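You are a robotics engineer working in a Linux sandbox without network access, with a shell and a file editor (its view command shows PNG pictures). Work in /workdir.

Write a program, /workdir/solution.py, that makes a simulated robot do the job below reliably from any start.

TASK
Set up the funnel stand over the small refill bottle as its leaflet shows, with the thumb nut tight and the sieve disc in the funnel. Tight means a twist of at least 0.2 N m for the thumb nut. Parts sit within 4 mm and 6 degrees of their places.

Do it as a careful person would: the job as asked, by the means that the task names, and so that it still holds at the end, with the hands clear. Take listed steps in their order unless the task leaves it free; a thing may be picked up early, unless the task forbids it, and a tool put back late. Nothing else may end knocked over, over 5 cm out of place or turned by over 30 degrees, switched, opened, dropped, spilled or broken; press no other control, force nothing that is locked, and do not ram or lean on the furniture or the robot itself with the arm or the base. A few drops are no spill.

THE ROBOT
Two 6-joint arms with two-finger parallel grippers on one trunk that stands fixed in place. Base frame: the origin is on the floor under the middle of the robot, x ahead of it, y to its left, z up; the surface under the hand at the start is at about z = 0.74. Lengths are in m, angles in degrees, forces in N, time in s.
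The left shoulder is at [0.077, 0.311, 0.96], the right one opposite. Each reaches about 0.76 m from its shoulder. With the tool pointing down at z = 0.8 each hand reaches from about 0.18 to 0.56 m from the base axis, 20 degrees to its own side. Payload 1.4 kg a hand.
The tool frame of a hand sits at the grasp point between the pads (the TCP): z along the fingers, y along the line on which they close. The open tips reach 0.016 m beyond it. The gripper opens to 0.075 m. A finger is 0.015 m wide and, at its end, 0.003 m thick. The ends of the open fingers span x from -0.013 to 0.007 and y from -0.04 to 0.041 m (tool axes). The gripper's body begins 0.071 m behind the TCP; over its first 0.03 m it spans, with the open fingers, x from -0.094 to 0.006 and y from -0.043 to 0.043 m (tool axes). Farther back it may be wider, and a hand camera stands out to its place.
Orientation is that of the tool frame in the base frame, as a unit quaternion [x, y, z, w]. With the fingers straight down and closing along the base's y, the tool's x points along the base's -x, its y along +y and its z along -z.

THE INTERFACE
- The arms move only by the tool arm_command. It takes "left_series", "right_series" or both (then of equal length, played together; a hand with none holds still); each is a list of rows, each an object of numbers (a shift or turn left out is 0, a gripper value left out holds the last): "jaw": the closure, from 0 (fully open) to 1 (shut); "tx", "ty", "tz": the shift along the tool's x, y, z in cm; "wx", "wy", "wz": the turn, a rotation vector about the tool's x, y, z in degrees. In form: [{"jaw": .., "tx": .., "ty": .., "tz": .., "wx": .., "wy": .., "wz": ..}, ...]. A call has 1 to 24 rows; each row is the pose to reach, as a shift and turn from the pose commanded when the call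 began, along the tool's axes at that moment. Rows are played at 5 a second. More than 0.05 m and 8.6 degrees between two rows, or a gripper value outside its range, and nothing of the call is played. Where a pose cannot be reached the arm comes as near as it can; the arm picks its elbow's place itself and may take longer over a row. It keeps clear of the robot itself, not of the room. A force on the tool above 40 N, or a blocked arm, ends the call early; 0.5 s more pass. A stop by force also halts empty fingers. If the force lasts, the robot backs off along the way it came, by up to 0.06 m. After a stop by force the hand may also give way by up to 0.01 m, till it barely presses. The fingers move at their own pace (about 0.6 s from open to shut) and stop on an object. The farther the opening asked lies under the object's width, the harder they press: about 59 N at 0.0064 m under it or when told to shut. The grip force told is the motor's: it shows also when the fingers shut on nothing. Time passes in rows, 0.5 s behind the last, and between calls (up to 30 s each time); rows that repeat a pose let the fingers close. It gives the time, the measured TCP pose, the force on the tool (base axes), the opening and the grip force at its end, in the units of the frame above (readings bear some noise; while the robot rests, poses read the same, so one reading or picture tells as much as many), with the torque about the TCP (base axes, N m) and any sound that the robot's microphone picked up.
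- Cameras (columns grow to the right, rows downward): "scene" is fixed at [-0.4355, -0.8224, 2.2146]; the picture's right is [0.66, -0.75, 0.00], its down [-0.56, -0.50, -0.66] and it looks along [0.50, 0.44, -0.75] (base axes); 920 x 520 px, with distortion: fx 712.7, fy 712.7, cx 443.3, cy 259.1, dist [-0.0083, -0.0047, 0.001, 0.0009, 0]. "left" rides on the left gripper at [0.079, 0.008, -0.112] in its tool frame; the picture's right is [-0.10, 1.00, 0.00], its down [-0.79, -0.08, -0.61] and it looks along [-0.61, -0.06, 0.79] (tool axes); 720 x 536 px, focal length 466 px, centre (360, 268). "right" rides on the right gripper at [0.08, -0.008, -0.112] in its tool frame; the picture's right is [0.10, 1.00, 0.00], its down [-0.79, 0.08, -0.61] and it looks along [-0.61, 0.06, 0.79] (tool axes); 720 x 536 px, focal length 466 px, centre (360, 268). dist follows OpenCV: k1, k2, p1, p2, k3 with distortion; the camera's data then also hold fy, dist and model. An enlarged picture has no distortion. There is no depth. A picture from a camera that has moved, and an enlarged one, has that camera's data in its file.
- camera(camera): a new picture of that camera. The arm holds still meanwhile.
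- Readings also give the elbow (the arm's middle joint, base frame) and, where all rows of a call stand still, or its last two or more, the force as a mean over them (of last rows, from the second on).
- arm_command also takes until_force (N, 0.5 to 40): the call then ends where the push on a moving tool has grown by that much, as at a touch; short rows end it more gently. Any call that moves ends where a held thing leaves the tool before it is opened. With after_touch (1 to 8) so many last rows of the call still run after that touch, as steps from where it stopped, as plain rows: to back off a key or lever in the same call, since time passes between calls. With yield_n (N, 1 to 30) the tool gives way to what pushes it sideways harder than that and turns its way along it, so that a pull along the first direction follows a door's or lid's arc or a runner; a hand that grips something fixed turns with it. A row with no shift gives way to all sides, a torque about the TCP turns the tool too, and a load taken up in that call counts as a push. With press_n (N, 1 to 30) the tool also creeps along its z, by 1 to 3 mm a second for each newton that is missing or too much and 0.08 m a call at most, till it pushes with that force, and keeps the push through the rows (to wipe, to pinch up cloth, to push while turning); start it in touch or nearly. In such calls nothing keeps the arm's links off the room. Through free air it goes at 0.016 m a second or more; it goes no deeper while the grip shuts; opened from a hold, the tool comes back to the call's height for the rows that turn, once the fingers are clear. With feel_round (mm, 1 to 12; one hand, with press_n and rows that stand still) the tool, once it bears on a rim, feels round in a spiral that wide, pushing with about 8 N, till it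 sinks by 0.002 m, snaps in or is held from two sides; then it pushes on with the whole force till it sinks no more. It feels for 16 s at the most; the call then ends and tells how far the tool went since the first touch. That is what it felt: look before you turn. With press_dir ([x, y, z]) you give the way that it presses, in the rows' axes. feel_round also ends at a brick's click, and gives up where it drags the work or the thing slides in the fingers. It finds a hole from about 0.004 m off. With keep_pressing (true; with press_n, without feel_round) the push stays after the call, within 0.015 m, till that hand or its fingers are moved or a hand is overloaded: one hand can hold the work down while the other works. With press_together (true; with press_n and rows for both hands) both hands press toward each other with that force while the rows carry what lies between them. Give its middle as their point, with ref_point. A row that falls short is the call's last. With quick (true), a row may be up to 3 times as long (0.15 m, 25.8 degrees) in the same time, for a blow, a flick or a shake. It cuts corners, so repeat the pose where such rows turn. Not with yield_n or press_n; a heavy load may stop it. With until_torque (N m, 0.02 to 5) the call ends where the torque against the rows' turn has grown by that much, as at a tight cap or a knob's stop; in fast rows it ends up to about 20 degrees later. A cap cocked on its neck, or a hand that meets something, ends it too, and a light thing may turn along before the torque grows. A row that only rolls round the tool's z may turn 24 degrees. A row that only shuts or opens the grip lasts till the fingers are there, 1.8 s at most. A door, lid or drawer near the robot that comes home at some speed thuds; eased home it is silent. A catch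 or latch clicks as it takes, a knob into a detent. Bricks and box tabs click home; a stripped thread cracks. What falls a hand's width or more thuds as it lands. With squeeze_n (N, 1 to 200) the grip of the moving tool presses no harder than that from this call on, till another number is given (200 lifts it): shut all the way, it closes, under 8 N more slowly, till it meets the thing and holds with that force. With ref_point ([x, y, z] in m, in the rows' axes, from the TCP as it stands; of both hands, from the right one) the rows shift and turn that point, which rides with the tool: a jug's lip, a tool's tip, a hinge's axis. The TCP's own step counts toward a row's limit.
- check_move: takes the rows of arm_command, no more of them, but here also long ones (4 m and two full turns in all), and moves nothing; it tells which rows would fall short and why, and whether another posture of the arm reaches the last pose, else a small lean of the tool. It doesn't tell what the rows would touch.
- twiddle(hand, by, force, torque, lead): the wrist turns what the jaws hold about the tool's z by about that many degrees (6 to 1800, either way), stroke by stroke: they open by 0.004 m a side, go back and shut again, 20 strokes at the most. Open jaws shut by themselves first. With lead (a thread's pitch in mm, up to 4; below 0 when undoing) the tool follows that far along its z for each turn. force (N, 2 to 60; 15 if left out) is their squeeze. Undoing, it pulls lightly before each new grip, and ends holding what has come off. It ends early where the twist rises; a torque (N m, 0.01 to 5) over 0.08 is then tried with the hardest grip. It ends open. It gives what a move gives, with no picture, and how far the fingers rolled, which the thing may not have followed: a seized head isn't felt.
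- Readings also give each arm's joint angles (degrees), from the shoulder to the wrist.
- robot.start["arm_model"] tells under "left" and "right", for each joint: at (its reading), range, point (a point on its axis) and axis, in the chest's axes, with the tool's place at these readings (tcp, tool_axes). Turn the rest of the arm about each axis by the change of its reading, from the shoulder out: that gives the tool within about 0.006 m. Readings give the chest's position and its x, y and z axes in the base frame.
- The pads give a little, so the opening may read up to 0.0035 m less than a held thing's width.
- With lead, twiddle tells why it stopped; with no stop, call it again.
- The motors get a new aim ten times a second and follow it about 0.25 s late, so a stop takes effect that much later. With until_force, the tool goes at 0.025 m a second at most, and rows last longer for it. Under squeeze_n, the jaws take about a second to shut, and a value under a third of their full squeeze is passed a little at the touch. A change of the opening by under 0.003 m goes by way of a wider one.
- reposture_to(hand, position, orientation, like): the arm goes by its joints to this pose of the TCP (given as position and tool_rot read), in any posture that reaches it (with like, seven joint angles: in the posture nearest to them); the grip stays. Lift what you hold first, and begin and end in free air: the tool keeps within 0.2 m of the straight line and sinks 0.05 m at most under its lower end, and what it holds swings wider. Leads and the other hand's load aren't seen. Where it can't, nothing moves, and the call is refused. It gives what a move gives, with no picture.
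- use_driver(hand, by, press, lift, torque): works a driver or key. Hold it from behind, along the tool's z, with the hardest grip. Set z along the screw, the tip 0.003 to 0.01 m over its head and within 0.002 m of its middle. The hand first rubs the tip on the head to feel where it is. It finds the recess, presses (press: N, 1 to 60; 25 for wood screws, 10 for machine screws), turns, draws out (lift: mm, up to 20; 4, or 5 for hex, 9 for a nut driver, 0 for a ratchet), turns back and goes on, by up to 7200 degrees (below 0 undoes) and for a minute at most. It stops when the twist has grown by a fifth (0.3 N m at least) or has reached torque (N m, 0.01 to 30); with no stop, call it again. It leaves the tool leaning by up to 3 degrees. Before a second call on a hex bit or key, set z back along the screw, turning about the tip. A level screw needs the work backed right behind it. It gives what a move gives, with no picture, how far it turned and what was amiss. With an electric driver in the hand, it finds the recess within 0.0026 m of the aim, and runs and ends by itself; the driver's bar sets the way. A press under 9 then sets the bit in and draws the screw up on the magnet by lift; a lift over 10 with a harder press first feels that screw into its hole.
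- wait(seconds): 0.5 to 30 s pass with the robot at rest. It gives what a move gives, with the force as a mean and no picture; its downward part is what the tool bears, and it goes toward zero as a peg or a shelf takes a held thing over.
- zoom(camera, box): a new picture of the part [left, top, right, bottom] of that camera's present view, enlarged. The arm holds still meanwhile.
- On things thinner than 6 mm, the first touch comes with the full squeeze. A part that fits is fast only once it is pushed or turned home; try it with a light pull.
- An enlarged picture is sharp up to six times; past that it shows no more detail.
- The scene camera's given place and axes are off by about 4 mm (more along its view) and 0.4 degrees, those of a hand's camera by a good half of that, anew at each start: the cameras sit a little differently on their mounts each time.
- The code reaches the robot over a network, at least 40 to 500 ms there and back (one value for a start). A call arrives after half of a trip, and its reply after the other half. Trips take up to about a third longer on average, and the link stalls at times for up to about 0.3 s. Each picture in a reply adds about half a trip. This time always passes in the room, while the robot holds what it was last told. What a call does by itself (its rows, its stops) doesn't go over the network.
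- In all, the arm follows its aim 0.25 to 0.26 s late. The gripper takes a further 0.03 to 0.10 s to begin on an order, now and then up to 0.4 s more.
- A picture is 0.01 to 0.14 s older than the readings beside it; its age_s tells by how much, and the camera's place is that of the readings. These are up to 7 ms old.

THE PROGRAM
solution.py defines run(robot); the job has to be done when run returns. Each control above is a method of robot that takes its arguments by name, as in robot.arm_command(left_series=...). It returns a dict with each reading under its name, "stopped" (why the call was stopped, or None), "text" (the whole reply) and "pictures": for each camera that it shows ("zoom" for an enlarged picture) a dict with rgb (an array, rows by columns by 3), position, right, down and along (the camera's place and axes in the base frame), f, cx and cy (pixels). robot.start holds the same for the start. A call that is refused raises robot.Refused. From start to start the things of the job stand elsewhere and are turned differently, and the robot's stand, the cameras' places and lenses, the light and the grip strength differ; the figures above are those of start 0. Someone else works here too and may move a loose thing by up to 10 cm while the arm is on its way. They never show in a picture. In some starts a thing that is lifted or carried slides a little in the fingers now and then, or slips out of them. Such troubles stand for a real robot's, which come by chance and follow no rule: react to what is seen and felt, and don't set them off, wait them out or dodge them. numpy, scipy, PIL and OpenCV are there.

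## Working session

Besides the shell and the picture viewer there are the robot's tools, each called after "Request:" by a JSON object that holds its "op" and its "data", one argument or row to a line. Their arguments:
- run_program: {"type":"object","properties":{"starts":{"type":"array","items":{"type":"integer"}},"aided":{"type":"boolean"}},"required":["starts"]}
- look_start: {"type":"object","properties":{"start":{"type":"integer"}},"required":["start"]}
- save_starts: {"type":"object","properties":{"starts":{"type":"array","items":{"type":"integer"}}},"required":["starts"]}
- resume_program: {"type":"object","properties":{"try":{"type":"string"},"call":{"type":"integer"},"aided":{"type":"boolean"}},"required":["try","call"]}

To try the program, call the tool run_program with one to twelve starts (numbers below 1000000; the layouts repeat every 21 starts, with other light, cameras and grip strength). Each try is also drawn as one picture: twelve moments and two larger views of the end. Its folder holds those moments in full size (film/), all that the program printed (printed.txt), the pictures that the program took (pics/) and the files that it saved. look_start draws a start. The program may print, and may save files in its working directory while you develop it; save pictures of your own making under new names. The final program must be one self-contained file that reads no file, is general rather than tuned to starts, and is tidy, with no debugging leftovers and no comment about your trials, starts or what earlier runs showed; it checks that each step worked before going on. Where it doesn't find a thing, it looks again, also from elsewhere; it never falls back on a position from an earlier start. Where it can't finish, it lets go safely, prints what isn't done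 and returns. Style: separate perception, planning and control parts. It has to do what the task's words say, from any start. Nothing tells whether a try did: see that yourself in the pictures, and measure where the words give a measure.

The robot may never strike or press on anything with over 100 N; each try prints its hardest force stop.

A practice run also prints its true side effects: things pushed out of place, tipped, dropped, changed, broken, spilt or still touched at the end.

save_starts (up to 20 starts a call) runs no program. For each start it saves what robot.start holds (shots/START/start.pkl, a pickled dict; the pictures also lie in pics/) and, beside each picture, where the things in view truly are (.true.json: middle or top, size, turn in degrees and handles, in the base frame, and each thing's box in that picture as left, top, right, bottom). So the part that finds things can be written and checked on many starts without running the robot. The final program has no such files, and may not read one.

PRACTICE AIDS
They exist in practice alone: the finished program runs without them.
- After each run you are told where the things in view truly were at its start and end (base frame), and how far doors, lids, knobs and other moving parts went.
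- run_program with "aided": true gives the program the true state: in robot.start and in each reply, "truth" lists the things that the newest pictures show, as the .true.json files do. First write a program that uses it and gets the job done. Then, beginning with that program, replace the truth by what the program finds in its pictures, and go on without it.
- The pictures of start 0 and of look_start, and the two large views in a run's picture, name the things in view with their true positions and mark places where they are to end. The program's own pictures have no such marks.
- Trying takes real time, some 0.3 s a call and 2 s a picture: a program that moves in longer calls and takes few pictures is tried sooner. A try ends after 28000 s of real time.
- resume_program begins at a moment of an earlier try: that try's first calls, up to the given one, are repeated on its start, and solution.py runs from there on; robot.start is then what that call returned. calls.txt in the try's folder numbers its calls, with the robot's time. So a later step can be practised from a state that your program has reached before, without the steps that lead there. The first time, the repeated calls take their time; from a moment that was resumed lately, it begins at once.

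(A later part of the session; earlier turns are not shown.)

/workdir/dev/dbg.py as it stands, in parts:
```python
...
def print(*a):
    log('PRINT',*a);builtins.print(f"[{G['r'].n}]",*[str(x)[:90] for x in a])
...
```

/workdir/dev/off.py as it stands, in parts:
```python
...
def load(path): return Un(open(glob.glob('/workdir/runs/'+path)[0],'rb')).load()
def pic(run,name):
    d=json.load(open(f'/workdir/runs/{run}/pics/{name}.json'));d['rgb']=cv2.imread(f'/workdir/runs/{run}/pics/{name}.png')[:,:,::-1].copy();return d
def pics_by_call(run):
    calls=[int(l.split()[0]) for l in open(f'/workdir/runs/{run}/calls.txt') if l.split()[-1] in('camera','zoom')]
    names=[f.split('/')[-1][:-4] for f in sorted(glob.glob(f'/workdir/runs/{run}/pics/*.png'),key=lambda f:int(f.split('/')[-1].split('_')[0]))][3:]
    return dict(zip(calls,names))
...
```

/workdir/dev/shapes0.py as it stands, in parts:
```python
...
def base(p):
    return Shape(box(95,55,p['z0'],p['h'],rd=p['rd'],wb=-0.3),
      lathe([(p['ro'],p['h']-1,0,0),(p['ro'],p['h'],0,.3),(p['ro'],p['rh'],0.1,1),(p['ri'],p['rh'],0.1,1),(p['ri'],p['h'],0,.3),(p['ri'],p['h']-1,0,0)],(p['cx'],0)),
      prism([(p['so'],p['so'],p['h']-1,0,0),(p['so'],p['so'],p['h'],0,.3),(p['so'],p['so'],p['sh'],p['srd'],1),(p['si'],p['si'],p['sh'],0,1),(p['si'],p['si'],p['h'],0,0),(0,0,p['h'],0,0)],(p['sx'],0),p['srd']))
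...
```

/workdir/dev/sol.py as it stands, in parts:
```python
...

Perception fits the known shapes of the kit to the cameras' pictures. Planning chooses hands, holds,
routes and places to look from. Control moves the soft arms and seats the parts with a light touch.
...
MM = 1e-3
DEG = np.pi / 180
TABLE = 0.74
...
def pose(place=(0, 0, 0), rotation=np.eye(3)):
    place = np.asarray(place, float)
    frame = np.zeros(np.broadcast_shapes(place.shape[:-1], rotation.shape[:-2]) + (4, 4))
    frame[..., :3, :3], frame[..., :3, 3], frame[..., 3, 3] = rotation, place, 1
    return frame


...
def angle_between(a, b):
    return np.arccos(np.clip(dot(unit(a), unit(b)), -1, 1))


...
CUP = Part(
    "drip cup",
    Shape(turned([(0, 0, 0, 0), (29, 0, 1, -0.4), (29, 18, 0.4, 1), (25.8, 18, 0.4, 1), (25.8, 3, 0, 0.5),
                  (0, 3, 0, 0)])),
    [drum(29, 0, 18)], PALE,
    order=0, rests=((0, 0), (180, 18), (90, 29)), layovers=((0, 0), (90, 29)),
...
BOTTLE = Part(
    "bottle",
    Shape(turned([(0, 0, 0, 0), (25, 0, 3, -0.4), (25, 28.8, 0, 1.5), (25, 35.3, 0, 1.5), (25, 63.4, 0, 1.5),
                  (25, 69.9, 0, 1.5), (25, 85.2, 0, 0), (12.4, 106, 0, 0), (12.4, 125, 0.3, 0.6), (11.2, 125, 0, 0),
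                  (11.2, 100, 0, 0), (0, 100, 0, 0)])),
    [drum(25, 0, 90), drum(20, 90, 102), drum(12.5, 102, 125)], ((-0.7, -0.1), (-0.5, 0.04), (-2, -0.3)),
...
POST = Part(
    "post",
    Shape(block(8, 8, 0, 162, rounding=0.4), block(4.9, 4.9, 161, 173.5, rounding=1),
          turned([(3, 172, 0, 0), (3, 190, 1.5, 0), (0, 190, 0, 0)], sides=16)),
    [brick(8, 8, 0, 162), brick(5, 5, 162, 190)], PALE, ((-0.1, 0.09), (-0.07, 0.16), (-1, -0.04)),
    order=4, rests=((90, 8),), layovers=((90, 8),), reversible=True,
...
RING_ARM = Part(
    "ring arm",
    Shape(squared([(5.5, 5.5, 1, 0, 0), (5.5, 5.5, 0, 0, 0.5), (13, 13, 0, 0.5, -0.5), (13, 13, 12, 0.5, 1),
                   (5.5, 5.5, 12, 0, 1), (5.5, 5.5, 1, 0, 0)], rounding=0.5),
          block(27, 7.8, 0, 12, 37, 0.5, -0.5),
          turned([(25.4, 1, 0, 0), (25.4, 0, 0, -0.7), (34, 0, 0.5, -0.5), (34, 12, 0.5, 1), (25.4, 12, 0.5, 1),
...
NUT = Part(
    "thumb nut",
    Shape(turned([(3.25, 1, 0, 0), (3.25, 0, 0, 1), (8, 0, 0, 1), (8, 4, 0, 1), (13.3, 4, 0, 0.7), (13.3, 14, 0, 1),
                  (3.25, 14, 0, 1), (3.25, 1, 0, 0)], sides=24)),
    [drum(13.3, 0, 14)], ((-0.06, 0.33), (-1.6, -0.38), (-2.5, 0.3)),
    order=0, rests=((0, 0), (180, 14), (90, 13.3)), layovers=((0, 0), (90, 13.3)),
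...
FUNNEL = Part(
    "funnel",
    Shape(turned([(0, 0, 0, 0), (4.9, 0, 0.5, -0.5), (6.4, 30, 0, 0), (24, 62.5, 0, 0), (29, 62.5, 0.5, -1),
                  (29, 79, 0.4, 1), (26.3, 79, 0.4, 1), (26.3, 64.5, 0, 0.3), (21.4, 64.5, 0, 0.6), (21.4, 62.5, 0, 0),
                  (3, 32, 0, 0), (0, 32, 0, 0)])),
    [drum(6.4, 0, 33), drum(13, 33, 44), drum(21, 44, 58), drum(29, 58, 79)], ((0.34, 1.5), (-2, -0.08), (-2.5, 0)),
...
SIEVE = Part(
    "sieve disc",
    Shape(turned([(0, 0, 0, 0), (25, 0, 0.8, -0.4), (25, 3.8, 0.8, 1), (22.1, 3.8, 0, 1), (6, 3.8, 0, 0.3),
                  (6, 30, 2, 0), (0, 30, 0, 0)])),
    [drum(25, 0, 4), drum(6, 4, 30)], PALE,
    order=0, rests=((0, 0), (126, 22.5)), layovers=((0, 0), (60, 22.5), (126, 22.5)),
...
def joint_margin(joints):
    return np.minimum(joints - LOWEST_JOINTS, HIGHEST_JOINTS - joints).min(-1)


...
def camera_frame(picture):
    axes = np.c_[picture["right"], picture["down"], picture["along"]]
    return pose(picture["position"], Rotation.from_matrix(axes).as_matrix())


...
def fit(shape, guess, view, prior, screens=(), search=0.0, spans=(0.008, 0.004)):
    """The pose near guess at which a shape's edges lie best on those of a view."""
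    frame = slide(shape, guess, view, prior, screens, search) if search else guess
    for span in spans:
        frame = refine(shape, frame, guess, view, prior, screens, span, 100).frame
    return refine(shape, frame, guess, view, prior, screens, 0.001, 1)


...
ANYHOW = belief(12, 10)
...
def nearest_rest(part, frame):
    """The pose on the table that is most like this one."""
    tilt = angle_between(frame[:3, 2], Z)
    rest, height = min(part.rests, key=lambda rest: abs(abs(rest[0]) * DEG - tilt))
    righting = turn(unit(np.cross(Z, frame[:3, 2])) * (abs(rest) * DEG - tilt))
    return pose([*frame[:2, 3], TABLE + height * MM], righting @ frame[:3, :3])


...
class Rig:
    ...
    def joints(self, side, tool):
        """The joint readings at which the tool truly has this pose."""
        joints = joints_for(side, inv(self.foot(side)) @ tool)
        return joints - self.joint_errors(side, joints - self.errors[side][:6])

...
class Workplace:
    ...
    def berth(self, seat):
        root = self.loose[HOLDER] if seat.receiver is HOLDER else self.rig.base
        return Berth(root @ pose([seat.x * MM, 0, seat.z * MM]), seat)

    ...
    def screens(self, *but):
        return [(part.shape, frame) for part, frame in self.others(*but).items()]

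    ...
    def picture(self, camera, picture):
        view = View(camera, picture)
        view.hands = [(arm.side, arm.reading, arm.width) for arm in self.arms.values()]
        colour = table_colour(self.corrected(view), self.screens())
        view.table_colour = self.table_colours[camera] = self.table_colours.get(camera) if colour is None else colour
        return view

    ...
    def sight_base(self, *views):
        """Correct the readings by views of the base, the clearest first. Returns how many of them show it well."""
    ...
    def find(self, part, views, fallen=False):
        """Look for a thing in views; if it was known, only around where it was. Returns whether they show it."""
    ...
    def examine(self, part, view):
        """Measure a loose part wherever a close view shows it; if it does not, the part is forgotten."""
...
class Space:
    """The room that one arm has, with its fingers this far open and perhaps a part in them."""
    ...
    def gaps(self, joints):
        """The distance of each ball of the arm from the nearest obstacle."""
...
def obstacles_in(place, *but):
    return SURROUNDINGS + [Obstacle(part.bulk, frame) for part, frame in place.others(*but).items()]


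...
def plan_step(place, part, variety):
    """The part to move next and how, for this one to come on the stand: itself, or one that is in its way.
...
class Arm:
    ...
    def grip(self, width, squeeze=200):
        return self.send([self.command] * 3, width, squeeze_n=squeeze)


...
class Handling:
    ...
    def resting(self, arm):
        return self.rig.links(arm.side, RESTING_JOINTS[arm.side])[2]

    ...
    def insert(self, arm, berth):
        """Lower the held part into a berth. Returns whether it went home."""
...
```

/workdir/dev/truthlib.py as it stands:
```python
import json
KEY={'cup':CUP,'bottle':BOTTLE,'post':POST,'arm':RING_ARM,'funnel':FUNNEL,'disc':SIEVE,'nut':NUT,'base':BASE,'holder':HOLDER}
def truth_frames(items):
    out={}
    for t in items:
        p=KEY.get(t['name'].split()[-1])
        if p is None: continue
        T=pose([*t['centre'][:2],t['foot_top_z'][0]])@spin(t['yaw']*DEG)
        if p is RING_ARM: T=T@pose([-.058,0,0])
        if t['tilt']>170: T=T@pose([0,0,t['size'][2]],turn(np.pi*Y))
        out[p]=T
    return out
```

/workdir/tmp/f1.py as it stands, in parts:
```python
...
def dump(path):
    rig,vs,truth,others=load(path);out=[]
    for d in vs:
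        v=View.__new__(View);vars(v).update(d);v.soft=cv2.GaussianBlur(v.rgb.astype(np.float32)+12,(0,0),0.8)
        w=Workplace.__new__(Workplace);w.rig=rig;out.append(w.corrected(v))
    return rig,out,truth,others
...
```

```bash
cd /workdir; cat dev/dbg.py; echo ------; cat tmp/r9.py; ls tmp/*.py | tr '\n' ' '; for n in 267 279; do cat runs/052_start280/pics/${n}_right.json; echo; done
```

```text
# ---------------------------------------------------------------- development only
import pickle,time,json,os,traceback,builtins
np.set_printoptions(precision=1,suppress=True,linewidth=220)
U=np.array([1e3,1e3,1e3,1/DEG,1/DEG,1/DEG]);G={}
def log(*a):
    with open('log.txt','a') as f: builtins.print(f"[{G['r'].n} {G['r'].t:.0f}s]",*a,file=f)
def print(*a):
    log('PRINT',*a);builtins.print(f"[{G['r'].n}]",*[str(x)[:90] for x in a])
T0,CAP=time.time(),3600
class Capped(BaseException): pass
class Spy:
    def __init__(s,robot): s.r=robot;s.start=robot.start;s.Refused=robot.Refused;s.n=0;s.t=0;s.last=robot.start;s.truth={};s.seen={}
    def __getattr__(s,k):
        def f(**kw):
            if time.time()-T0>CAP or s.n>1100: raise Capped()
            r=getattr(s.r,k)(**kw);s.n+=1;s.last=r;s.t=r.get('time',s.t)
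            for t in r.get('truth',[]):
                key=t['name'].split()[-1];old=s.truth.get(key);s.truth[key]=t;s.seen[key]=s.n
                held=[a.load.part.name.split()[-1] for a in G['h'].arms.values() if a.load] if 'h' in G else []
                if old and key not in held and key not in G.get('busy',()) and norm(np.subtract(old['centre'],t['centre']))>.003: log('   MOVED',key,old['centre'],'->',t['centre'],'tilt',t['tilt'],'yaw',old['yaw'],t['yaw'])
            if k=='arm_command':
                sd='left' if 'left_series' in kw else 'right';rows=kw[sd+'_series']
                with open('raw.txt','a') as f: builtins.print(s.n,sd,len(rows),{a:round(b,2) for a,b in rows[-1].items()},{a:b for a,b in kw.items() if 'series' not in a},r[sd+'_position'],r[sd+'_joint angles'],r[sd+'_ft_force'],r[sd+'_wrist_torque'],[l for l in r['text'].split('\n') if not l.startswith(('left_','right_','chest','time'))],file=f)
            odd=[l for l in r['text'].split('\n') if l.strip() and not l.startswith(('left_','right_','chest','time')) and 'allow a turn' not in l]
            if odd and k in('arm_command','wait'): log('   TEXT',[o[:150] for o in odd])
            return r
        return f
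    def tr(s,p):
        n=p.name.split()[-1];t=s.truth.get(n);return f"T{'' if s.seen.get(n,0)>s.n-4 else '(old)'}:{t['centre']} y{t['yaw']} t{t['tilt']}" if t else ''
NPIC=[0]
def draw(view,items,tag='',screens=()):
    im=np.ascontiguousarray(view.rgb[:,:,::-1])
    for (sh,T),col in zip(items,[(0,255,0),(255,0,255),(255,255,0),(0,255,255)]*5):
        for p in Outline(sh,T,view,[s for s in list(screens)+items if s[0] is not sh]).pixels: cv2.circle(im,(int(p[0]*8),int(p[1]*8)),7,col,-1,cv2.LINE_AA,3)
    NPIC[0]+=1;cv2.putText(im,f'{NPIC[0]} {tag}',(3,18),0,0.6,(0,0,255),2);cv2.imwrite(f'd{NPIC[0]:03d}.jpg',im);return f'd{NPIC[0]}'
FITS=[];_fit=fit
def fit(shape,guess,view,*a,**k):
    f=_fit(shape,guess,view,*a,**k);FITS.append((shape,view,f));del FITS[:-40];return f
def wrap(owner,name,before=None,after=None):
    old=owner[name] if isinstance(owner,dict) else getattr(owner,name)
    def new(*a,**k):
        st=before(*a) if before else None;r=old(*a,**k)
        try:
            if after: after(st,r,*a)
        except Exception: log('DBGERR',traceback.format_exc()[-300:])
        return r
    owner.__setitem__(name,new) if isinstance(owner,dict) else setattr(owner,name,new)
def sf(f): return f'{f.score:.2f}/{f.share:.2f}'
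def rel(p,T,ref):
    e=gap(p.nearest(T,ref),ref);R=ref[:3,:3];return np.r_[R.T@e[:3],R.T@e[3:]]*U
def a_exam(old,r,w,p,v):
    T=w.loose.get(p);fs=[f for sh,_,f in FITS[-2-p.reversible:]];G['busy']=G.get('busy',())
    log(' examine',p.name,*map(sf,fs),'NONE' if T is None else ('at',(T[:3,3]*1e3).round().tolist(),'tilt',round(angle_between(T[:3,2],Z)/DEG),'d',(gap(p.nearest(T,old),old)*U).round(1).tolist()),G['r'].tr(p),draw(v,[(p.shape,fs[0].frame if T is None else T)],'exam '+p.name,w.screens()))
wrap(Workplace,'examine',lambda w,p,v:w.loose.get(p),a_exam)
def a_rev(old,r,w,v,*a):
    for p,T in old.items():
        if p not in w.loose: log('  review LOST',p.name,draw(v,[(p.shape,T)],'lost',w.screens()))
        elif not p.near(w.loose[p],T,8,6): log('  review moved',p.name,gap(p.nearest(w.loose[p],T),T)*U,G['r'].tr(p),draw(v,[(p.shape,w.loose[p])],'moved',w.screens()))
wrap(Workplace,'review',lambda w,*a:dict(w.loose),a_rev)
def b_load(w,a,*x): FITS.clear();return a.load.frame
def a_load(old,v,w,a,*x): (G.get('screw') and FITS[-1][2].score>.7) or log(' load',' '.join(('|' if u is v else '')+'%.0f'%(f.score*100) for _,u,f in FITS),gap(a.load.frame,old)*U,'w',round(a.width*1e3,1),draw(v,[(a.load.part.shape,a.held)],'load'))
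wrap(Workplace,'check_load',b_load,a_load)
def a_gauge(_,r,w,p,exp,rec,views,*a):
    for (_,v,an),(_,_,f) in zip(FITS[::2],FITS[1::2]):
        home=w.things[rec];drift=rec.nearest(an.frame,home)@inv(home)
        log('    ',v.camera,sf(an),sf(f),rel(p,inv(drift)@f.frame,exp),draw(v,[(p.shape,f.frame),(rec.shape,an.frame)],v.camera+' '+p.name))
    log(' gauge',p.name,rel(p,r[0],exp),'sd %.1f'%(r[1]*1e3),G['r'].tr(p))
wrap(Workplace,'gauge',lambda *a:FITS.clear(),a_gauge)
def a_find(old,r,w,p,views,*a):
    if len(views)>5 and not os.path.exists('views.pkl'):
        with open('views.pkl','wb') as f: Pk(f).dump((w.rig,[{k:x for k,x in vars(v).items() if k not in('soft','screens')} for v in views],G['r'].truth))
    if len(views)>1 and G['r'].n>60:
        with open(f"find_{G.get('mv')}_{p.name.split()[-1]}.pkl",'wb') as f: Pk(f).dump((w.rig,[{k:x for k,x in vars(v).items() if k not in('soft','screens')} for v in views],G['r'].truth,w.others(p)))
    if len(views)>1: log('  find',p.name,len(views),r and (w.loose[p][:3,3]*1e3).round(),r and round(angle_between(w.loose[p][:3,2],Z)/DEG),G['r'].tr(p))
wrap(Workplace,'find',None,a_find)
wrap(Workplace,'sight_base',None,lambda _,r,w,*v:log('  base',[x.camera for x in v],r,sf(FITS[-1][2]) if FITS else '',None if w.rig.base is None else (w.rig.base[:3,3]*1e3).round()))
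def b_take(h,p,t):
    G['part']=p.name.split()[-1];log('TAKE',p.name,t.side,p.grips.index(t.grip),'lean',round(np.arcsin(-(t.start@t.hold)[2,0])/DEG),'cost %.1f'%t.cost,'->',t.berth.seat.receiver.name if t.berth.seat.receiver else (t.berth.frame[:3,3].round(2),round(angle_between(t.berth.frame[:3,2],Z)/DEG)))
wrap(Handling,'move',b_take)
def a_carry(_,r,a,frames,**k):
    if 'berth' in G and a.load: log('     carry',len(frames),rel(a.load.part,a.held,G['berth'].frame),'M %.2f'%a.torque[2],'w %.1f'%(a.width*1e3),r or '')
wrap(Arm,'carry',None,a_carry)
wrap(globals(),'descend',None,lambda _,r,a,f,hs:log('     descended',rel(a.load.part,a.held,shifted(f,hs[-1]*MM*Z)),'lead',a.lead*U))
wrap(Handling,'insert',lambda h,a,b:G.update(berth=b),lambda _,r,*a:log(' insert',r))
wrap(Screwing,'drive',lambda s:G.update(screw=1) or log(' screw',round(s.first/DEG),round(s.last/DEG)),lambda _,r,*a:G.pop('screw') and log(' screwed',r))
def a_stroke(nm):
    def f(a0,r,s):
        t=G['r'].truth
        log('     ',nm,r,round((a0-s.angle)/DEG),'axis',(s.axis[:3,3]*1e3).round(1),'hand',rel(NUT,s.arm.tool@inv(s.taken),s.axis)[:3],'grip',((s.taken[:3,3]-s.hold[:3,3])*1e3).round(1),'M %.2f'%s.arm.torque[2],'w %.1f'%(s.arm.width*1e3),*(['N',t['nut']['centre'][2],t['nut']['yaw'],'A',t['arm']['yaw'],t['arm']['tilt'],'P',t['post']['yaw']] if 'nut' in t else []))
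    return f
for nm in('run_down','tighten'): wrap(Screwing,nm,lambda s:s.angle,a_stroke(nm))
wrap(Handling,'ring_pose',None,lambda _,r,h:log(' ring',gap(r,h.place.things[RING_ARM])*U,G['r'].tr(RING_ARM),G['r'].tr(POST)))
wrap(Handling,'align_ring',lambda h:G.update(part='arm'))
wrap(globals(),'twist',lambda a,p,an:a.tool,lambda t,r,a,p,an:log(' twist',round(an/DEG,1),gap(a.tool,t)*U,'M',a.torque[2],G['r'].tr(RING_ARM),G['r'].tr(POST),G['r'].tr(NUT)))
wrap(Workplace,'audit',lambda w,v:(FITS.clear(),list(w.mounted))[1],lambda m,r,w,v:log(' audit',len(v),[p.name for p in r],[p.name for p in m if p not in w.mounted],[sf(f) for _,_,f in FITS][:21]))
wrap(globals(),'agreeing',None,lambda _,r,p,g,pr,s:len(r)<len(s) and log('     dropped',[i for i,x in enumerate(s) if not any(x is y for y in r)],'of',len(s)))
JOINTS=[]
wrap(Arm,'send',lambda a,c,*x,**k:[a.reading,a.command,*c],lambda c,r,a,*x,**k:JOINTS.append((G['r'].n,a.side,bool(a.load),r,np.array(c),a.reading)))
def b_attempt(job,step):
    def traced():
        try: step()
        except Setback: raise
        except Exception as e: log(traceback.format_exc()[-900:]);print('BUG',repr(e)[:100]);raise Capped()
    return traced
_attempt=Job.attempt;Job.attempt=lambda job,step:_attempt(job,b_attempt(job,step))
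def b_grip(a,w,*x):
    if w==0 and not a.load: G['pre']=a.tool;G['busy']=[G['part'],'arm' if G['part']=='nut' else '']
def a_grip(_,r,a,w,*x):
    if w==0 and not a.load and not G.get('screw'): log(' grip w %.1f'%(a.width*1e3),'miss',G.get('miss'),'shift',gap(a.tool,G['pre'])*U)
wrap(Arm,'grip',b_grip,a_grip)
wrap(Arm,'settle',None,lambda _,r,a,goal,*x:G.update(miss=(goal[:3,:3].T@-a.miss(goal)[:3]*1e3).round(1)))
PARTS={p.name:p for p in THINGS}
class Pk(pickle.Pickler):
    def persistent_id(s,o):
        if isinstance(o,Part): return 'P'+o.name
        if isinstance(o,Spy): return 'R'
        if isinstance(o,type) and globals().get(o.__name__) is o and o.__module__==Part.__module__: return 'C'+o.__name__
def save(job):
    cams=job.place.cameras;job.place.cameras=None
    with open(f"job{G['r'].n}.pkl",'wb') as f: Pk(f).dump((job.handling,{k:v for k,v in vars(job).items() if k not in('handling','place','arms')}))
    job.place.cameras=cams
def load(robot,path):
    class Un(pickle.Unpickler):
        def persistent_load(s,k): return robot if k=='R' else PARTS[k[1:]] if k[0]=='P' else globals()[k[1:]]
    return Un(open(path,'rb')).load()
def b_move(job):
    G['h']=job.handling;G['busy']=();G['mv']=G['r'].n;log('MOVE cpu %.0f'%time.process_time());save(job)
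wrap(Job,'move',b_move)
_run=run
def run(robot):
    G['r']=Spy(robot)
    try: _run(G['r'])
    except Capped: print('CAPPED')
    except Exception: print(traceback.format_exc()[-700:])
    pickle.dump(JOINTS,open('joints.pkl','wb'));log('cwd',os.getcwd())
    builtins.print('calls',G['r'].n,'time %.0f'%G['r'].t,'cpu %.0f'%time.process_time())
------
import sys;sys.path.insert(0,'/workdir/dev')
from off import *
run='046_start224';h,_=load(run+'/job111.pkl');pl=h.place;m=pics_by_call(run);_,t=plan_step(pl,POST,0);print(t.grip,t.cost)
POST.grips=POST.grips[1:2];_,t=plan_step(pl,POST,0);a=h.arms['left']
a.take(POST,t.grip,Berth(a.tool@inv(t.hold)));f0=a.load.frame;del pl.loose[POST]
p=pic(run,m[126]);a.reading=camera_frame(p)@inv(h.rig.mounts['left']);a.width=.005;v=pl.picture('left',p);pl.view=lambda s:v
_fit=sol.fit
def fit2(*x,**k):
    f=_fit(*x,**k);print('   ',gap(inv(a.tool)@f.frame,f0)*U,'%.2f %.2f %.0f'%(f.score,f.share,f.evidence));return f
sol.fit=fit2
pl.check_load(a);print(gap(a.load.frame,f0)*U,carry(inv(a.load.frame),[0,0,.004])*1e3,carry(a.held,POST.shape.middle)*1e3)
tmp/b1.py tmp/b2.py tmp/b3.py tmp/b4.py tmp/b5.py tmp/b6.py tmp/b7.py tmp/c1.py tmp/c2.py tmp/c3.py tmp/c4.py tmp/c5.py tmp/cmd.py tmp/cmp1.py tmp/cmp2.py tmp/e.py tmp/e1.py tmp/e2.py tmp/e3.py tmp/e4.py tmp/e5.py tmp/e6.py tmp/e7.py tmp/exp.py tmp/f1.py tmp/f2.py tmp/f3.py tmp/f4.py tmp/f5.py tmp/fa.py tmp/fb.py tmp/fc.py tmp/fd.py tmp/fr.py tmp/fric.py tmp/g1.py tmp/g2.py tmp/g3.py tmp/g4.py tmp/g5.py tmp/h1.py tmp/h2.py tmp/h3.py tmp/j1.py tmp/j2.py tmp/j3.py tmp/j4.py tmp/j5.py tmp/j6.py tmp/n1.py tmp/n2.py tmp/p1.py tmp/p17.py tmp/p2.py tmp/p25.py tmp/r1.py tmp/r2.py tmp/r3.py tmp/r4.py tmp/r5.py tmp/r6.py tmp/r7.py tmp/r8.py tmp/r9.py tmp/s1.py tmp/s2.py tmp/s3.py tmp/skew2.py tmp/skewstat.py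 tmp/sol_old_route.py tmp/solution_042.py tmp/solution_048.py tmp/solution_049.py tmp/solution_051.py tmp/solution_052.py tmp/t1.py tmp/t10.py tmp/t11.py tmp/t12.py tmp/t13.py tmp/t14.py tmp/t2.py tmp/t20.py tmp/t3.py tmp/t30.py tmp/t31.py tmp/t32.py tmp/t33.py tmp/t34.py tmp/t35.py tmp/t36.py tmp/t37.py tmp/t38.py tmp/t39.py tmp/t4.py tmp/t40.py tmp/t5.py tmp/t6.py tmp/t7.py tmp/t8.py tmp/t9.py tmp/v3.py tmp/v4.py tmp/v5.py {"position": [0.2548, -0.1226, 0.799], "right": [0.4432, 0.8925, -0.0836], "down": [0.0594, 0.0638, 0.9962], "along": [0.8944, -0.4464, -0.0248], "f": 466.2, "cx": 360.0, "cy": 268.0, "age_s": 0.029}
{"position": [0.2547, -0.1246, 0.8], "right": [0.4447, 0.8917, -0.0844], "down": [0.0643, 0.0622, 0.996], "along": [0.8934, -0.4482, -0.0297], "f": 466.2, "cx": 360.0, "cy": 268.0, "age_s": 0.039}
```

Request:
{"op": "save_starts", "data": {
  "starts": [280]
}}

```text
shots/280: start.pkl, pics/000_scene.true.json, pics/000_right.true.json, pics/000_left.true.json
```

```bash
cd /workdir; grep -n "sight_base" solution.py; grep -n "    def sight_base" -A24 solution.py; grep -n "^def nearest_rest" -A16 solution.py; grep -n "^def trust" -A14 solution.py;  grep -n "^def discord" -A10 solution.py; grep -n "^def hand_balls" -A28 solution.py; grep -n "^class Arm" -A32 solution.py; grep -n "^ON_TABLE\|^ANYHOW\|^ROUGHLY" solution.py; sed -n 2153,2262p solution.py
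```

```text
1150:    def sight_base(self, *views):
2056:        if not self.place.sight_base(*views) and not any(map(self.place.sight_base, self.looks(plan[8:]))):
2064:                good += self.place.sight_base(view)
1150:    def sight_base(self, *views):
1151-        """Correct the readings by views of the base, the clearest first. Returns how many of them show it well."""
1152-        rig, fits, before = self.rig, {}, len(self.rig.sightings)
1153-        for view in views:
1154-            frame = locate(BASE, [self.corrected(view)], {}, [] if rig.base is None else [rig.base], ROUGHLY)
1155-            if frame is not None:
1156-                fits[view] = fit(BASE.shape, frame, view, belief(10, 2))
1157-        for view, found in sorted(fits.items(), key=lambda item: -item[1].evidence):
1158-            agrees = rig.base is None or BASE.near(found.frame, rig.base, 90, 15)
1159-            if agrees and found.score > 0.57 and found.share > 0.6:
1160-                rig.use_base(view, found)
1161-        return len(rig.sightings) - before
1162-
1163-    def find(self, part, views, fallen=False):
1164-        """Look for a thing in views; if it was known, only around where it was. Returns whether they show it."""
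1165-        before, middle = [self.loose[part]] if part in self.loose else [], part.shape.middle
1166-        guesses = [berth.frame for berth in self.berths(part)] + before
1167-        frame = locate(part, views, self.others(part), guesses, fallen=fallen)
1168-        if frame is None or any(norm(carry(frame, middle) - carry(old, middle)) > MOST_SHIFT for old in before):
1169-            return False
1170-        self.loose[part] = frame
1171-        return True
1172-
1173-    def find_receiver(self, part, views):
1174-        """Look anew for the holder or the base, when a part that is to receive another is not where it was."""
874:def nearest_rest(part, frame):
875-    """The pose on the table that is most like this one."""
876-    tilt = angle_between(frame[:3, 2], Z)
877-    rest, height = min(part.rests, key=lambda rest: abs(abs(rest[0]) * DEG - tilt))
878-    righting = turn(unit(np.cross(Z, frame[:3, 2])) * (abs(rest) * DEG - tilt))
879-    return pose([*frame[:2, 3], TABLE + height * MM], righting @ frame[:3, :3])
880-
881-
882-def is_free(part, frame, others):
883-    """Whether none of the other things is there."""
884-    middle = carry(frame, part.shape.middle)
885-    return all(Obstacle(thing.bulk, place).distance(middle) > 0 for thing, place in others.items())
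886-
887-
888-def likely_poses(part, views, others, prior, levels=(0,), tippings=TIPPINGS[:1]):
889-    """The few distinct poses, starting from suspects at these levels, at which the part fits one of the views best."""
890-    screens = [(thing.shape, frame) for thing, frame in others.items()]
724:def trust(part, view, found):
725-    """What a fit tells, allowing for flaws of the shape; distance along the line of sight is least sure."""
726-    sight = carry(found.frame, part.shape.middle) - view.eye
727-    across = unit(np.cross(view.frame[:3, 1], sight))
728-    axes = np.c_[across, np.cross(unit(sight), across), unit(sight)]
729-    flaw = 0.25 * MM / part.girth
730-    information = loosened(found.information, belief([0.2, 0.2, flaw * norm(sight) / MM], flaw / DEG, axes))
731-    if not part.order:
732-        axis = np.r_[0, 0, 0, found.frame[:3, 2]]
733-        information = loosened(information, 1e12 * (np.eye(6) - np.outer(axis, axis)) + np.eye(6))
734-    return information
735-
736-
737-def astray(view, frame):
738-    """How well a view's own place is known, as it matters to a thing at this pose."""
742:def discord(part, guess, prior, sightings):
743-    """How badly a guess agrees with sightings, which are pairs of pose and information."""
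744-    misses = [(gap(part.nearest(frame, guess), guess), information) for frame, information in sightings]
745-    return sum(miss @ loosened(information, prior) @ miss for miss, information in misses) / max(1, len(misses))
746-
747-
748-def fused(part, guess, prior, sightings):
749-    """The pose that agrees best with a guess and sightings, and its information. A guess far off counts less."""
750-    total = prior / (1 + (discord(part, guess, prior, sightings) / 20) ** 2) + sum(weight for _, weight in sightings)
751-    pull = sum((weight @ gap(part.nearest(frame, guess), guess) for frame, weight in sightings), np.zeros(6))
752-    return nudged(guess, np.linalg.solve(total, pull)), total
1318:def hand_balls(width, shut=None):
1319-    """Balls that cover the hand, perhaps also as it shuts to a width: centre, radius, and the comfortable gap."""
1320-    balls = []
1321-    for z, back, thick in ((16, -6, 3), (8, -11, 3.5), (-2, -18, 5), (-16, -27, 7), (-33, -45, 15), (-48, -94, 30)):
1322-        xs = np.linspace(back, 7, 2 + (7 - back) // 22)
1323-        for x, y, sign in itertools.product(xs, ((shut or width) / MM / 2, width / MM / 2 + thick), (1, -1)):
1324-            balls.append([x, sign * y, z, 0, 1 + (16 - z) / 10])
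1325-    balls += [[x, y, -75, 17, 10] for x in (-80, -56, -32, -8) for y in (-36, -12, 12, 36)]
1326-    balls += [[-44, 0, z, 38, 15] for z in (-110, -145, -180)]
1327-    balls += [[86, 0, -124, 21, 12], [50, 0, -125, 13, 12], [15, 0, -125, 13, 12]]
1328-    return np.array(balls) * MM
1329-
1330-
1331-def part_balls(part):
1332-    """Points on the surface of a part, in the form of hand_balls."""
1333-    points = []
1334-    for x, bottom, top, half_x, half_y, corner in part.bulk:
1335-        rim = np.array([[1, 1], [1, 0], [1, -1], [0, -1], [-1, -1], [-1, 0], [-1, 1], [0, 1]], float)
1336-        rim = (unit(rim) if corner else rim) * [half_x, half_y] + [x, 0]
1337-        points += [[*xy, z, 0, 3] for xy in rim for z in np.linspace(bottom, top, 2 + int(top - bottom) // 40)]
1338-    return np.array(points) * MM
1339-
1340-
1341-def effort(joints, others):
1342-    """About how far the arm sweeps between postures, in metres."""
1343-    return norm((joints - others) * SWEEPS, axis=-1)
1344-
1345-
1346-def cheapest_way(costs):
1743:class Arm:
1744-    """One arm. Rows count from the last commanded pose, so that is tracked, as is its lead over the tool."""
1745-
1746-    def __init__(self, robot, rig, side):
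1747-        self.robot, self.rig, self.side = robot, rig, side
1748-        self.note(robot.start)
1749-        self.command, self.lead = self.reading, np.zeros(6)
1750-        self.load, self.shut = None, False
1751-
1752-    def note(self, reply):
1753-        side = self.side
1754-        self.reading = read_tool(reply, side)
1755-        self.width, self.torque = reply[side + "_grip_width"], np.array(reply[side + "_wrist_torque"])
1756-
1757-    @property
1758-    def tool(self):
1759-        return self.rig.true_tool(self.side, self.reading)
1760-
1761-    @property
1762-    def held(self):
1763-        """The pose of the part in the hand."""
1764-        return self.tool @ self.load.frame
1765-
1766-    def commands_for(self, tools, push):
1767-        """Commands for true poses, allowing for friction; push is a force for the held part's foot to exert."""
1768-        joints = self.rig.joints(self.side, np.asarray(tools))
1769-        moves = np.diff(joints, axis=0, prepend=joints_for(self.side, self.reading)[None]) / (0.15 * DEG)
1770-        drags = list(itertools.accumulate(moves, lambda drag, move: np.clip(drag + move, -1, 1), initial=0))
1771-        offsets = FRICTION * drags[1:]
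1772-        if push is not None:
1773-            points, axes, reading = chain(self.side, joints)
1774-            foot = (reading @ self.load.frame)[:, None, :3, 3]
1775-            offsets += dot(np.cross(axes, foot - points), np.reshape(push, (-1, 1, 3))) / STIFFNESS
776:ON_TABLE = belief([10, 10, 3], [1, 1, 8])
777:ANYHOW = belief(12, 10)
1059:ROUGHLY = belief(30, 6)
    def lift(self, arm):
        """Raise the part in a hand until it is seen to be well clear of where it was, or else put it back."""
        load, start = arm.load, arm.tool
        for _ in range(3):
            missing = load.origin.hover - height_over(arm, load.origin.frame) * MM
            if missing < 0.008:
                break
            arm.line(shifted(arm.tool, missing * Z))
            view = self.place.check_load(arm)
            stuck = load.origin.seat.receiver is HOLDER and self.place.carries_holder(arm, start, view)
            if stuck or not load.grip.fits(arm.width):
                sink(arm, shifted(arm.held, -height_over(arm, load.origin.frame) * MM * Z), 0, 4)
                self.place.loose[load.part] = load.origin.frame
                self.let_go(arm, load.grip)
                raise Setback(f"the {load.part.name} " + ("took the holder along" if stuck else "slid off its grip"))

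    def move(self, part, transfer):
        """Take a part and leave it in the transfer's berth. A nut that is on its stud is only turned."""
        arm, stud = self.grasp(part, transfer), self.place.berth(STAND_SEATS[NUT])
        if part is NUT and NUT.near(arm.held, stud.frame, THREAD_START + 4, 10):
            self.leave(arm, replace(stud, frame=NUT.nearest(stud.frame, arm.held)))
        else:
            self.lift(arm)
            self.put(arm, [transfer.berth])

    def let_go(self, arm, grip):
        """Take the strain off the hand, open it and draw it back."""
        arm.load = None
        arm.follow([arm.tool])
        arm.grip(grip.opening * MM)
        arm.line(plan_retreat(self.space(arm), arm.tool))

    def set_down(self, arm):
        """For a part that has no berth to go to: lower it until something bears it, and let go."""
        height = carry(arm.held, part_balls(arm.load.part)[:, :3])[:, 2].min() - TABLE
        sink(arm, shifted(arm.held, -height * Z), 0, 8)
        self.let_go(arm, arm.load.grip)

    def park(self, arm):
        """Leave the part in a hand off the stand, in the safest way that works. Its hold is measured anew for each."""
        for berths in refuges(self.place, arm):
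            try:
                self.place.check_load(arm, self.side_views(arm, carry(arm.held, arm.load.part.shape.middle)))
                return self.put(arm, berths)
            except Setback:
                if not arm.load:
                    raise
        self.set_down(arm)

    def hover(self, arm, berths):
        """Bring the held part over the easiest of the berths and measure where it is in relation to that."""
        place, part = self.place, arm.load.part
        for _ in range(4):
            space = Space(self.rig, arm.side, obstacles_in(place), arm.load.grip.opening * MM)
            berth = plan_putting(space, arm.tool, arm.load, place.current(berths))
            if berth is None:
                raise Setback(f"the {part.name} cannot be put there as it is held")
            berths, receiver, above = [berth], berth.seat.receiver, shifted(berth.frame, berth.hover * Z)
            if not receiver:
                self.rest(self.arms[other(arm.side)])
            self.go(arm, above @ inv(arm.load.frame))
            arm.settle(above @ inv(arm.load.frame), 3 * MM, 2)
            point = shifted(above, -berth.seat.spare / 3 * MM * Z)[:3, 3]
            if receiver:
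                self.watch(self.arms[other(arm.side)], point)
            witnesses = self.side_views(arm, point)
            view = place.check_load(arm, witnesses)
            if receiver:
                frame, doubt = place.gauge(part, arm.held, receiver, [view, *witnesses])
                if np.isinf(doubt):
                    place.find_receiver(receiver, [view, place.view(other(arm.side)), place.view("scene")])
                    continue
                arm.load.frame = inv(arm.tool) @ frame
            if part.near(arm.held, above, 12, 6):
                return berth
        raise Setback(f"the {part.name} could not be lined up with its place")

    def insert(self, arm, berth):
        """Lower the held part into a berth. Returns whether it went home."""
        part, entry = arm.load.part, berth.seat.entry
        if part is POST and entry:
            mouth = shifted(berth.frame, entry * MM * Z)
            enter_by_corner(arm, mouth, easiest_corner(self.space(arm, load=False), mouth, arm.load))
        else:
            narrows = berth.seat.narrows
            heights = np.r_[np.arange(entry + 5, narrows + 20, -15), narrows + np.array([14, 10, 7, 4, 2])]
            descend(arm, berth.frame, heights)
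        if berth.seat.stroke:
            return sink(arm, berth.frame, 8, 3)
        return sink(arm, berth.frame, 0, np.clip(entry / 2, 2.2, 4) if entry else 8)

    def put(self, arm, berths):
        """Leave the held part in one of the berths."""
        for _ in range(3):
            berth = self.hover(arm, berths)
            if self.insert(arm, berth):
                return self.leave(arm, berth)
            arm.follow([arm.tool])
            arm.line(shifted(berth.frame, berth.hover * Z) @ inv(arm.load.frame), 0.01)
        raise Setback(f"the {arm.load.part.name} would not go into its place")

    def leave(self, arm, berth):
        """Let go of a part that is in its berth, the nut after screwing it down, and see that it is there."""
        part, grip, tight = arm.load.part, arm.load.grip, True
        try:
            if berth.seat.stroke:
                self.rest(self.arms[other(arm.side)])
                ends = stroke_ends(self.space(arm, 0.04, False), berth.frame, arm.load)
                tight = Screwing(arm, self.place, berth.frame, *ends).drive()
        finally:
```

```bash
cd /workdir; cat > tmp/k1.py <<'E'
import sys;sys.path.insert(0,'/workdir/dev')
from off import *
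run='052_start280';m=pics_by_call(run)
class R: start=pickle.load(open('/workdir/shots/280/start.pkl','rb'))
h=Handling(R);w=h.place
def view(c):
    side=m[c].split('_')[1];p=pic(run,m[c])
    for s,a in h.arms.items(): a.reading=h.resting(a) if s!=side else camera_frame(p)@inv(h.rig.mounts[s]);a.width=0.
    if side=='scene': p={**R.start['pictures']['scene'],'rgb':p['rgb']}
    return w.picture(side,p)
cs=[c for c in m if c<52];print([(c,m[c]) for c in cs])
vs=[view(c) for c in cs[:9]];print(w.sight_base(*vs))
for c in cs[9:17]: print(c,w.sight_base(view(c)),end='; ')
print(w.rig.base[:3,3]*1e3)
w.mounted=[CUP,BOTTLE,POST,RING_ARM]
w.loose[SIEVE]=pose([.49,-.375,TABLE])
vs=[view(c) for c in (216,219,223)]
print(w.find(NUT,vs,fallen=True));print(w.find(FUNNEL,vs))
w.examine(NUT,vs[-1])
def show(T): return (T[:3,3]*1e3).round(1),round(angle_between(T[:3,2],Z)/DEG,1)
print('far',show(w.loose[NUT]))
for a in h.arms.values(): a.robot=None
w.robot=None;w.cameras=None
far=w.loose[NUT]
for c in (226,236):
    v=view(c);h.arms['right'].width=.048;v=w.picture('right',pic(run,m[c]));w.loose[NUT]=far
    f=fit(NUT.shape,far,v,ANYHOW,w.screens(NUT),.01);print('free fit',show(f.frame),f.score)
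    w.examine(NUT,v);print(c,'near',show(w.loose[NUT]),'eye',v.eye*1e3)
near=w.loose[NUT]
for name,T in(('far',far),('near',near),('near at rest',nearest_rest(NUT,near))):
    w.loose[NUT]=T;t0=time.time();p,t=plan_step(w,NUT,0)
    if t is None: print(name,None,time.time()-t0);continue
    G=t.start@t.hold;sp=Space(w.rig,t.side,obstacles_in(w,NUT),t.grip.opening*MM);J=w.rig.joints(t.side,G[None])
    print(name,p.name,t.side,NUT.grips.index(t.grip),'lean',np.arcsin(-G[2,0])/DEG,'cost %.1f'%t.cost,show(t.berth.frame),'gap',sp.gaps(J).min()*1e3,sp.gaps(J).argmin(),len(sp.centres),'margin',joint_margin(J)/DEG,time.time()-t0)
pickle.dump((w.rig.errors,w.rig.base,w.rig.mounts,far,near,w.loose.get(FUNNEL)),open('tmp/k280.pkl','wb'))
E
timeout 550 python3 tmp/k1.py
```

```text
[(4, '006_scene'), (6, '009_left'), (8, '011_left'), (10, '015_left'), (13, '020_left'), (17, '025_right'), (19, '028_right'), (21, '031_right'), (23, '033_right'), (25, '036_right'), (28, '041_right'), (31, '045_right'), (35, '051_right'), (39, '057_left'), (42, '061_left'), (45, '065_left'), (47, '068_left')]
3
25 1; 28 1; 31 1; 35 1; 39 1; 42 1; 45 1; 47 1; [470.6 -54.5 740. ]
True
True
far (array([ 428.6, -214.1,  754. ]), np.float64(180.0))
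free fit (array([ 433.3, -215. ,  752.2]), np.float64(179.5)) 0.7521678123435435
226 near (array([ 431.1, -213.8,  752.9]), np.float64(180.0)) eye [ 261.  -124.8  798.8]
free fit (array([ 433.3, -215. ,  752.2]), np.float64(179.4)) 0.7351661723320886
236 near (array([ 431.1, -213.8,  752.9]), np.float64(180.0)) eye [ 260.9 -126.9  799.8]
far thumb nut right 1 lean 52.49685793845682 cost 7.8 (array([ 326.5, -253.9,  753.3]), np.float64(90.0)) gap 0.6602301422385937 6 102 margin [38.] 22.540342569351196
near None 29.909183740615845
near at rest thumb nut right 1 lean 52.500000000251326 cost 7.8 (array([ 326.5, -253.9,  753.3]), np.float64(90.0)) gap 0.6157244652339466 6 102 margin [38.3] 25.635717391967773
```

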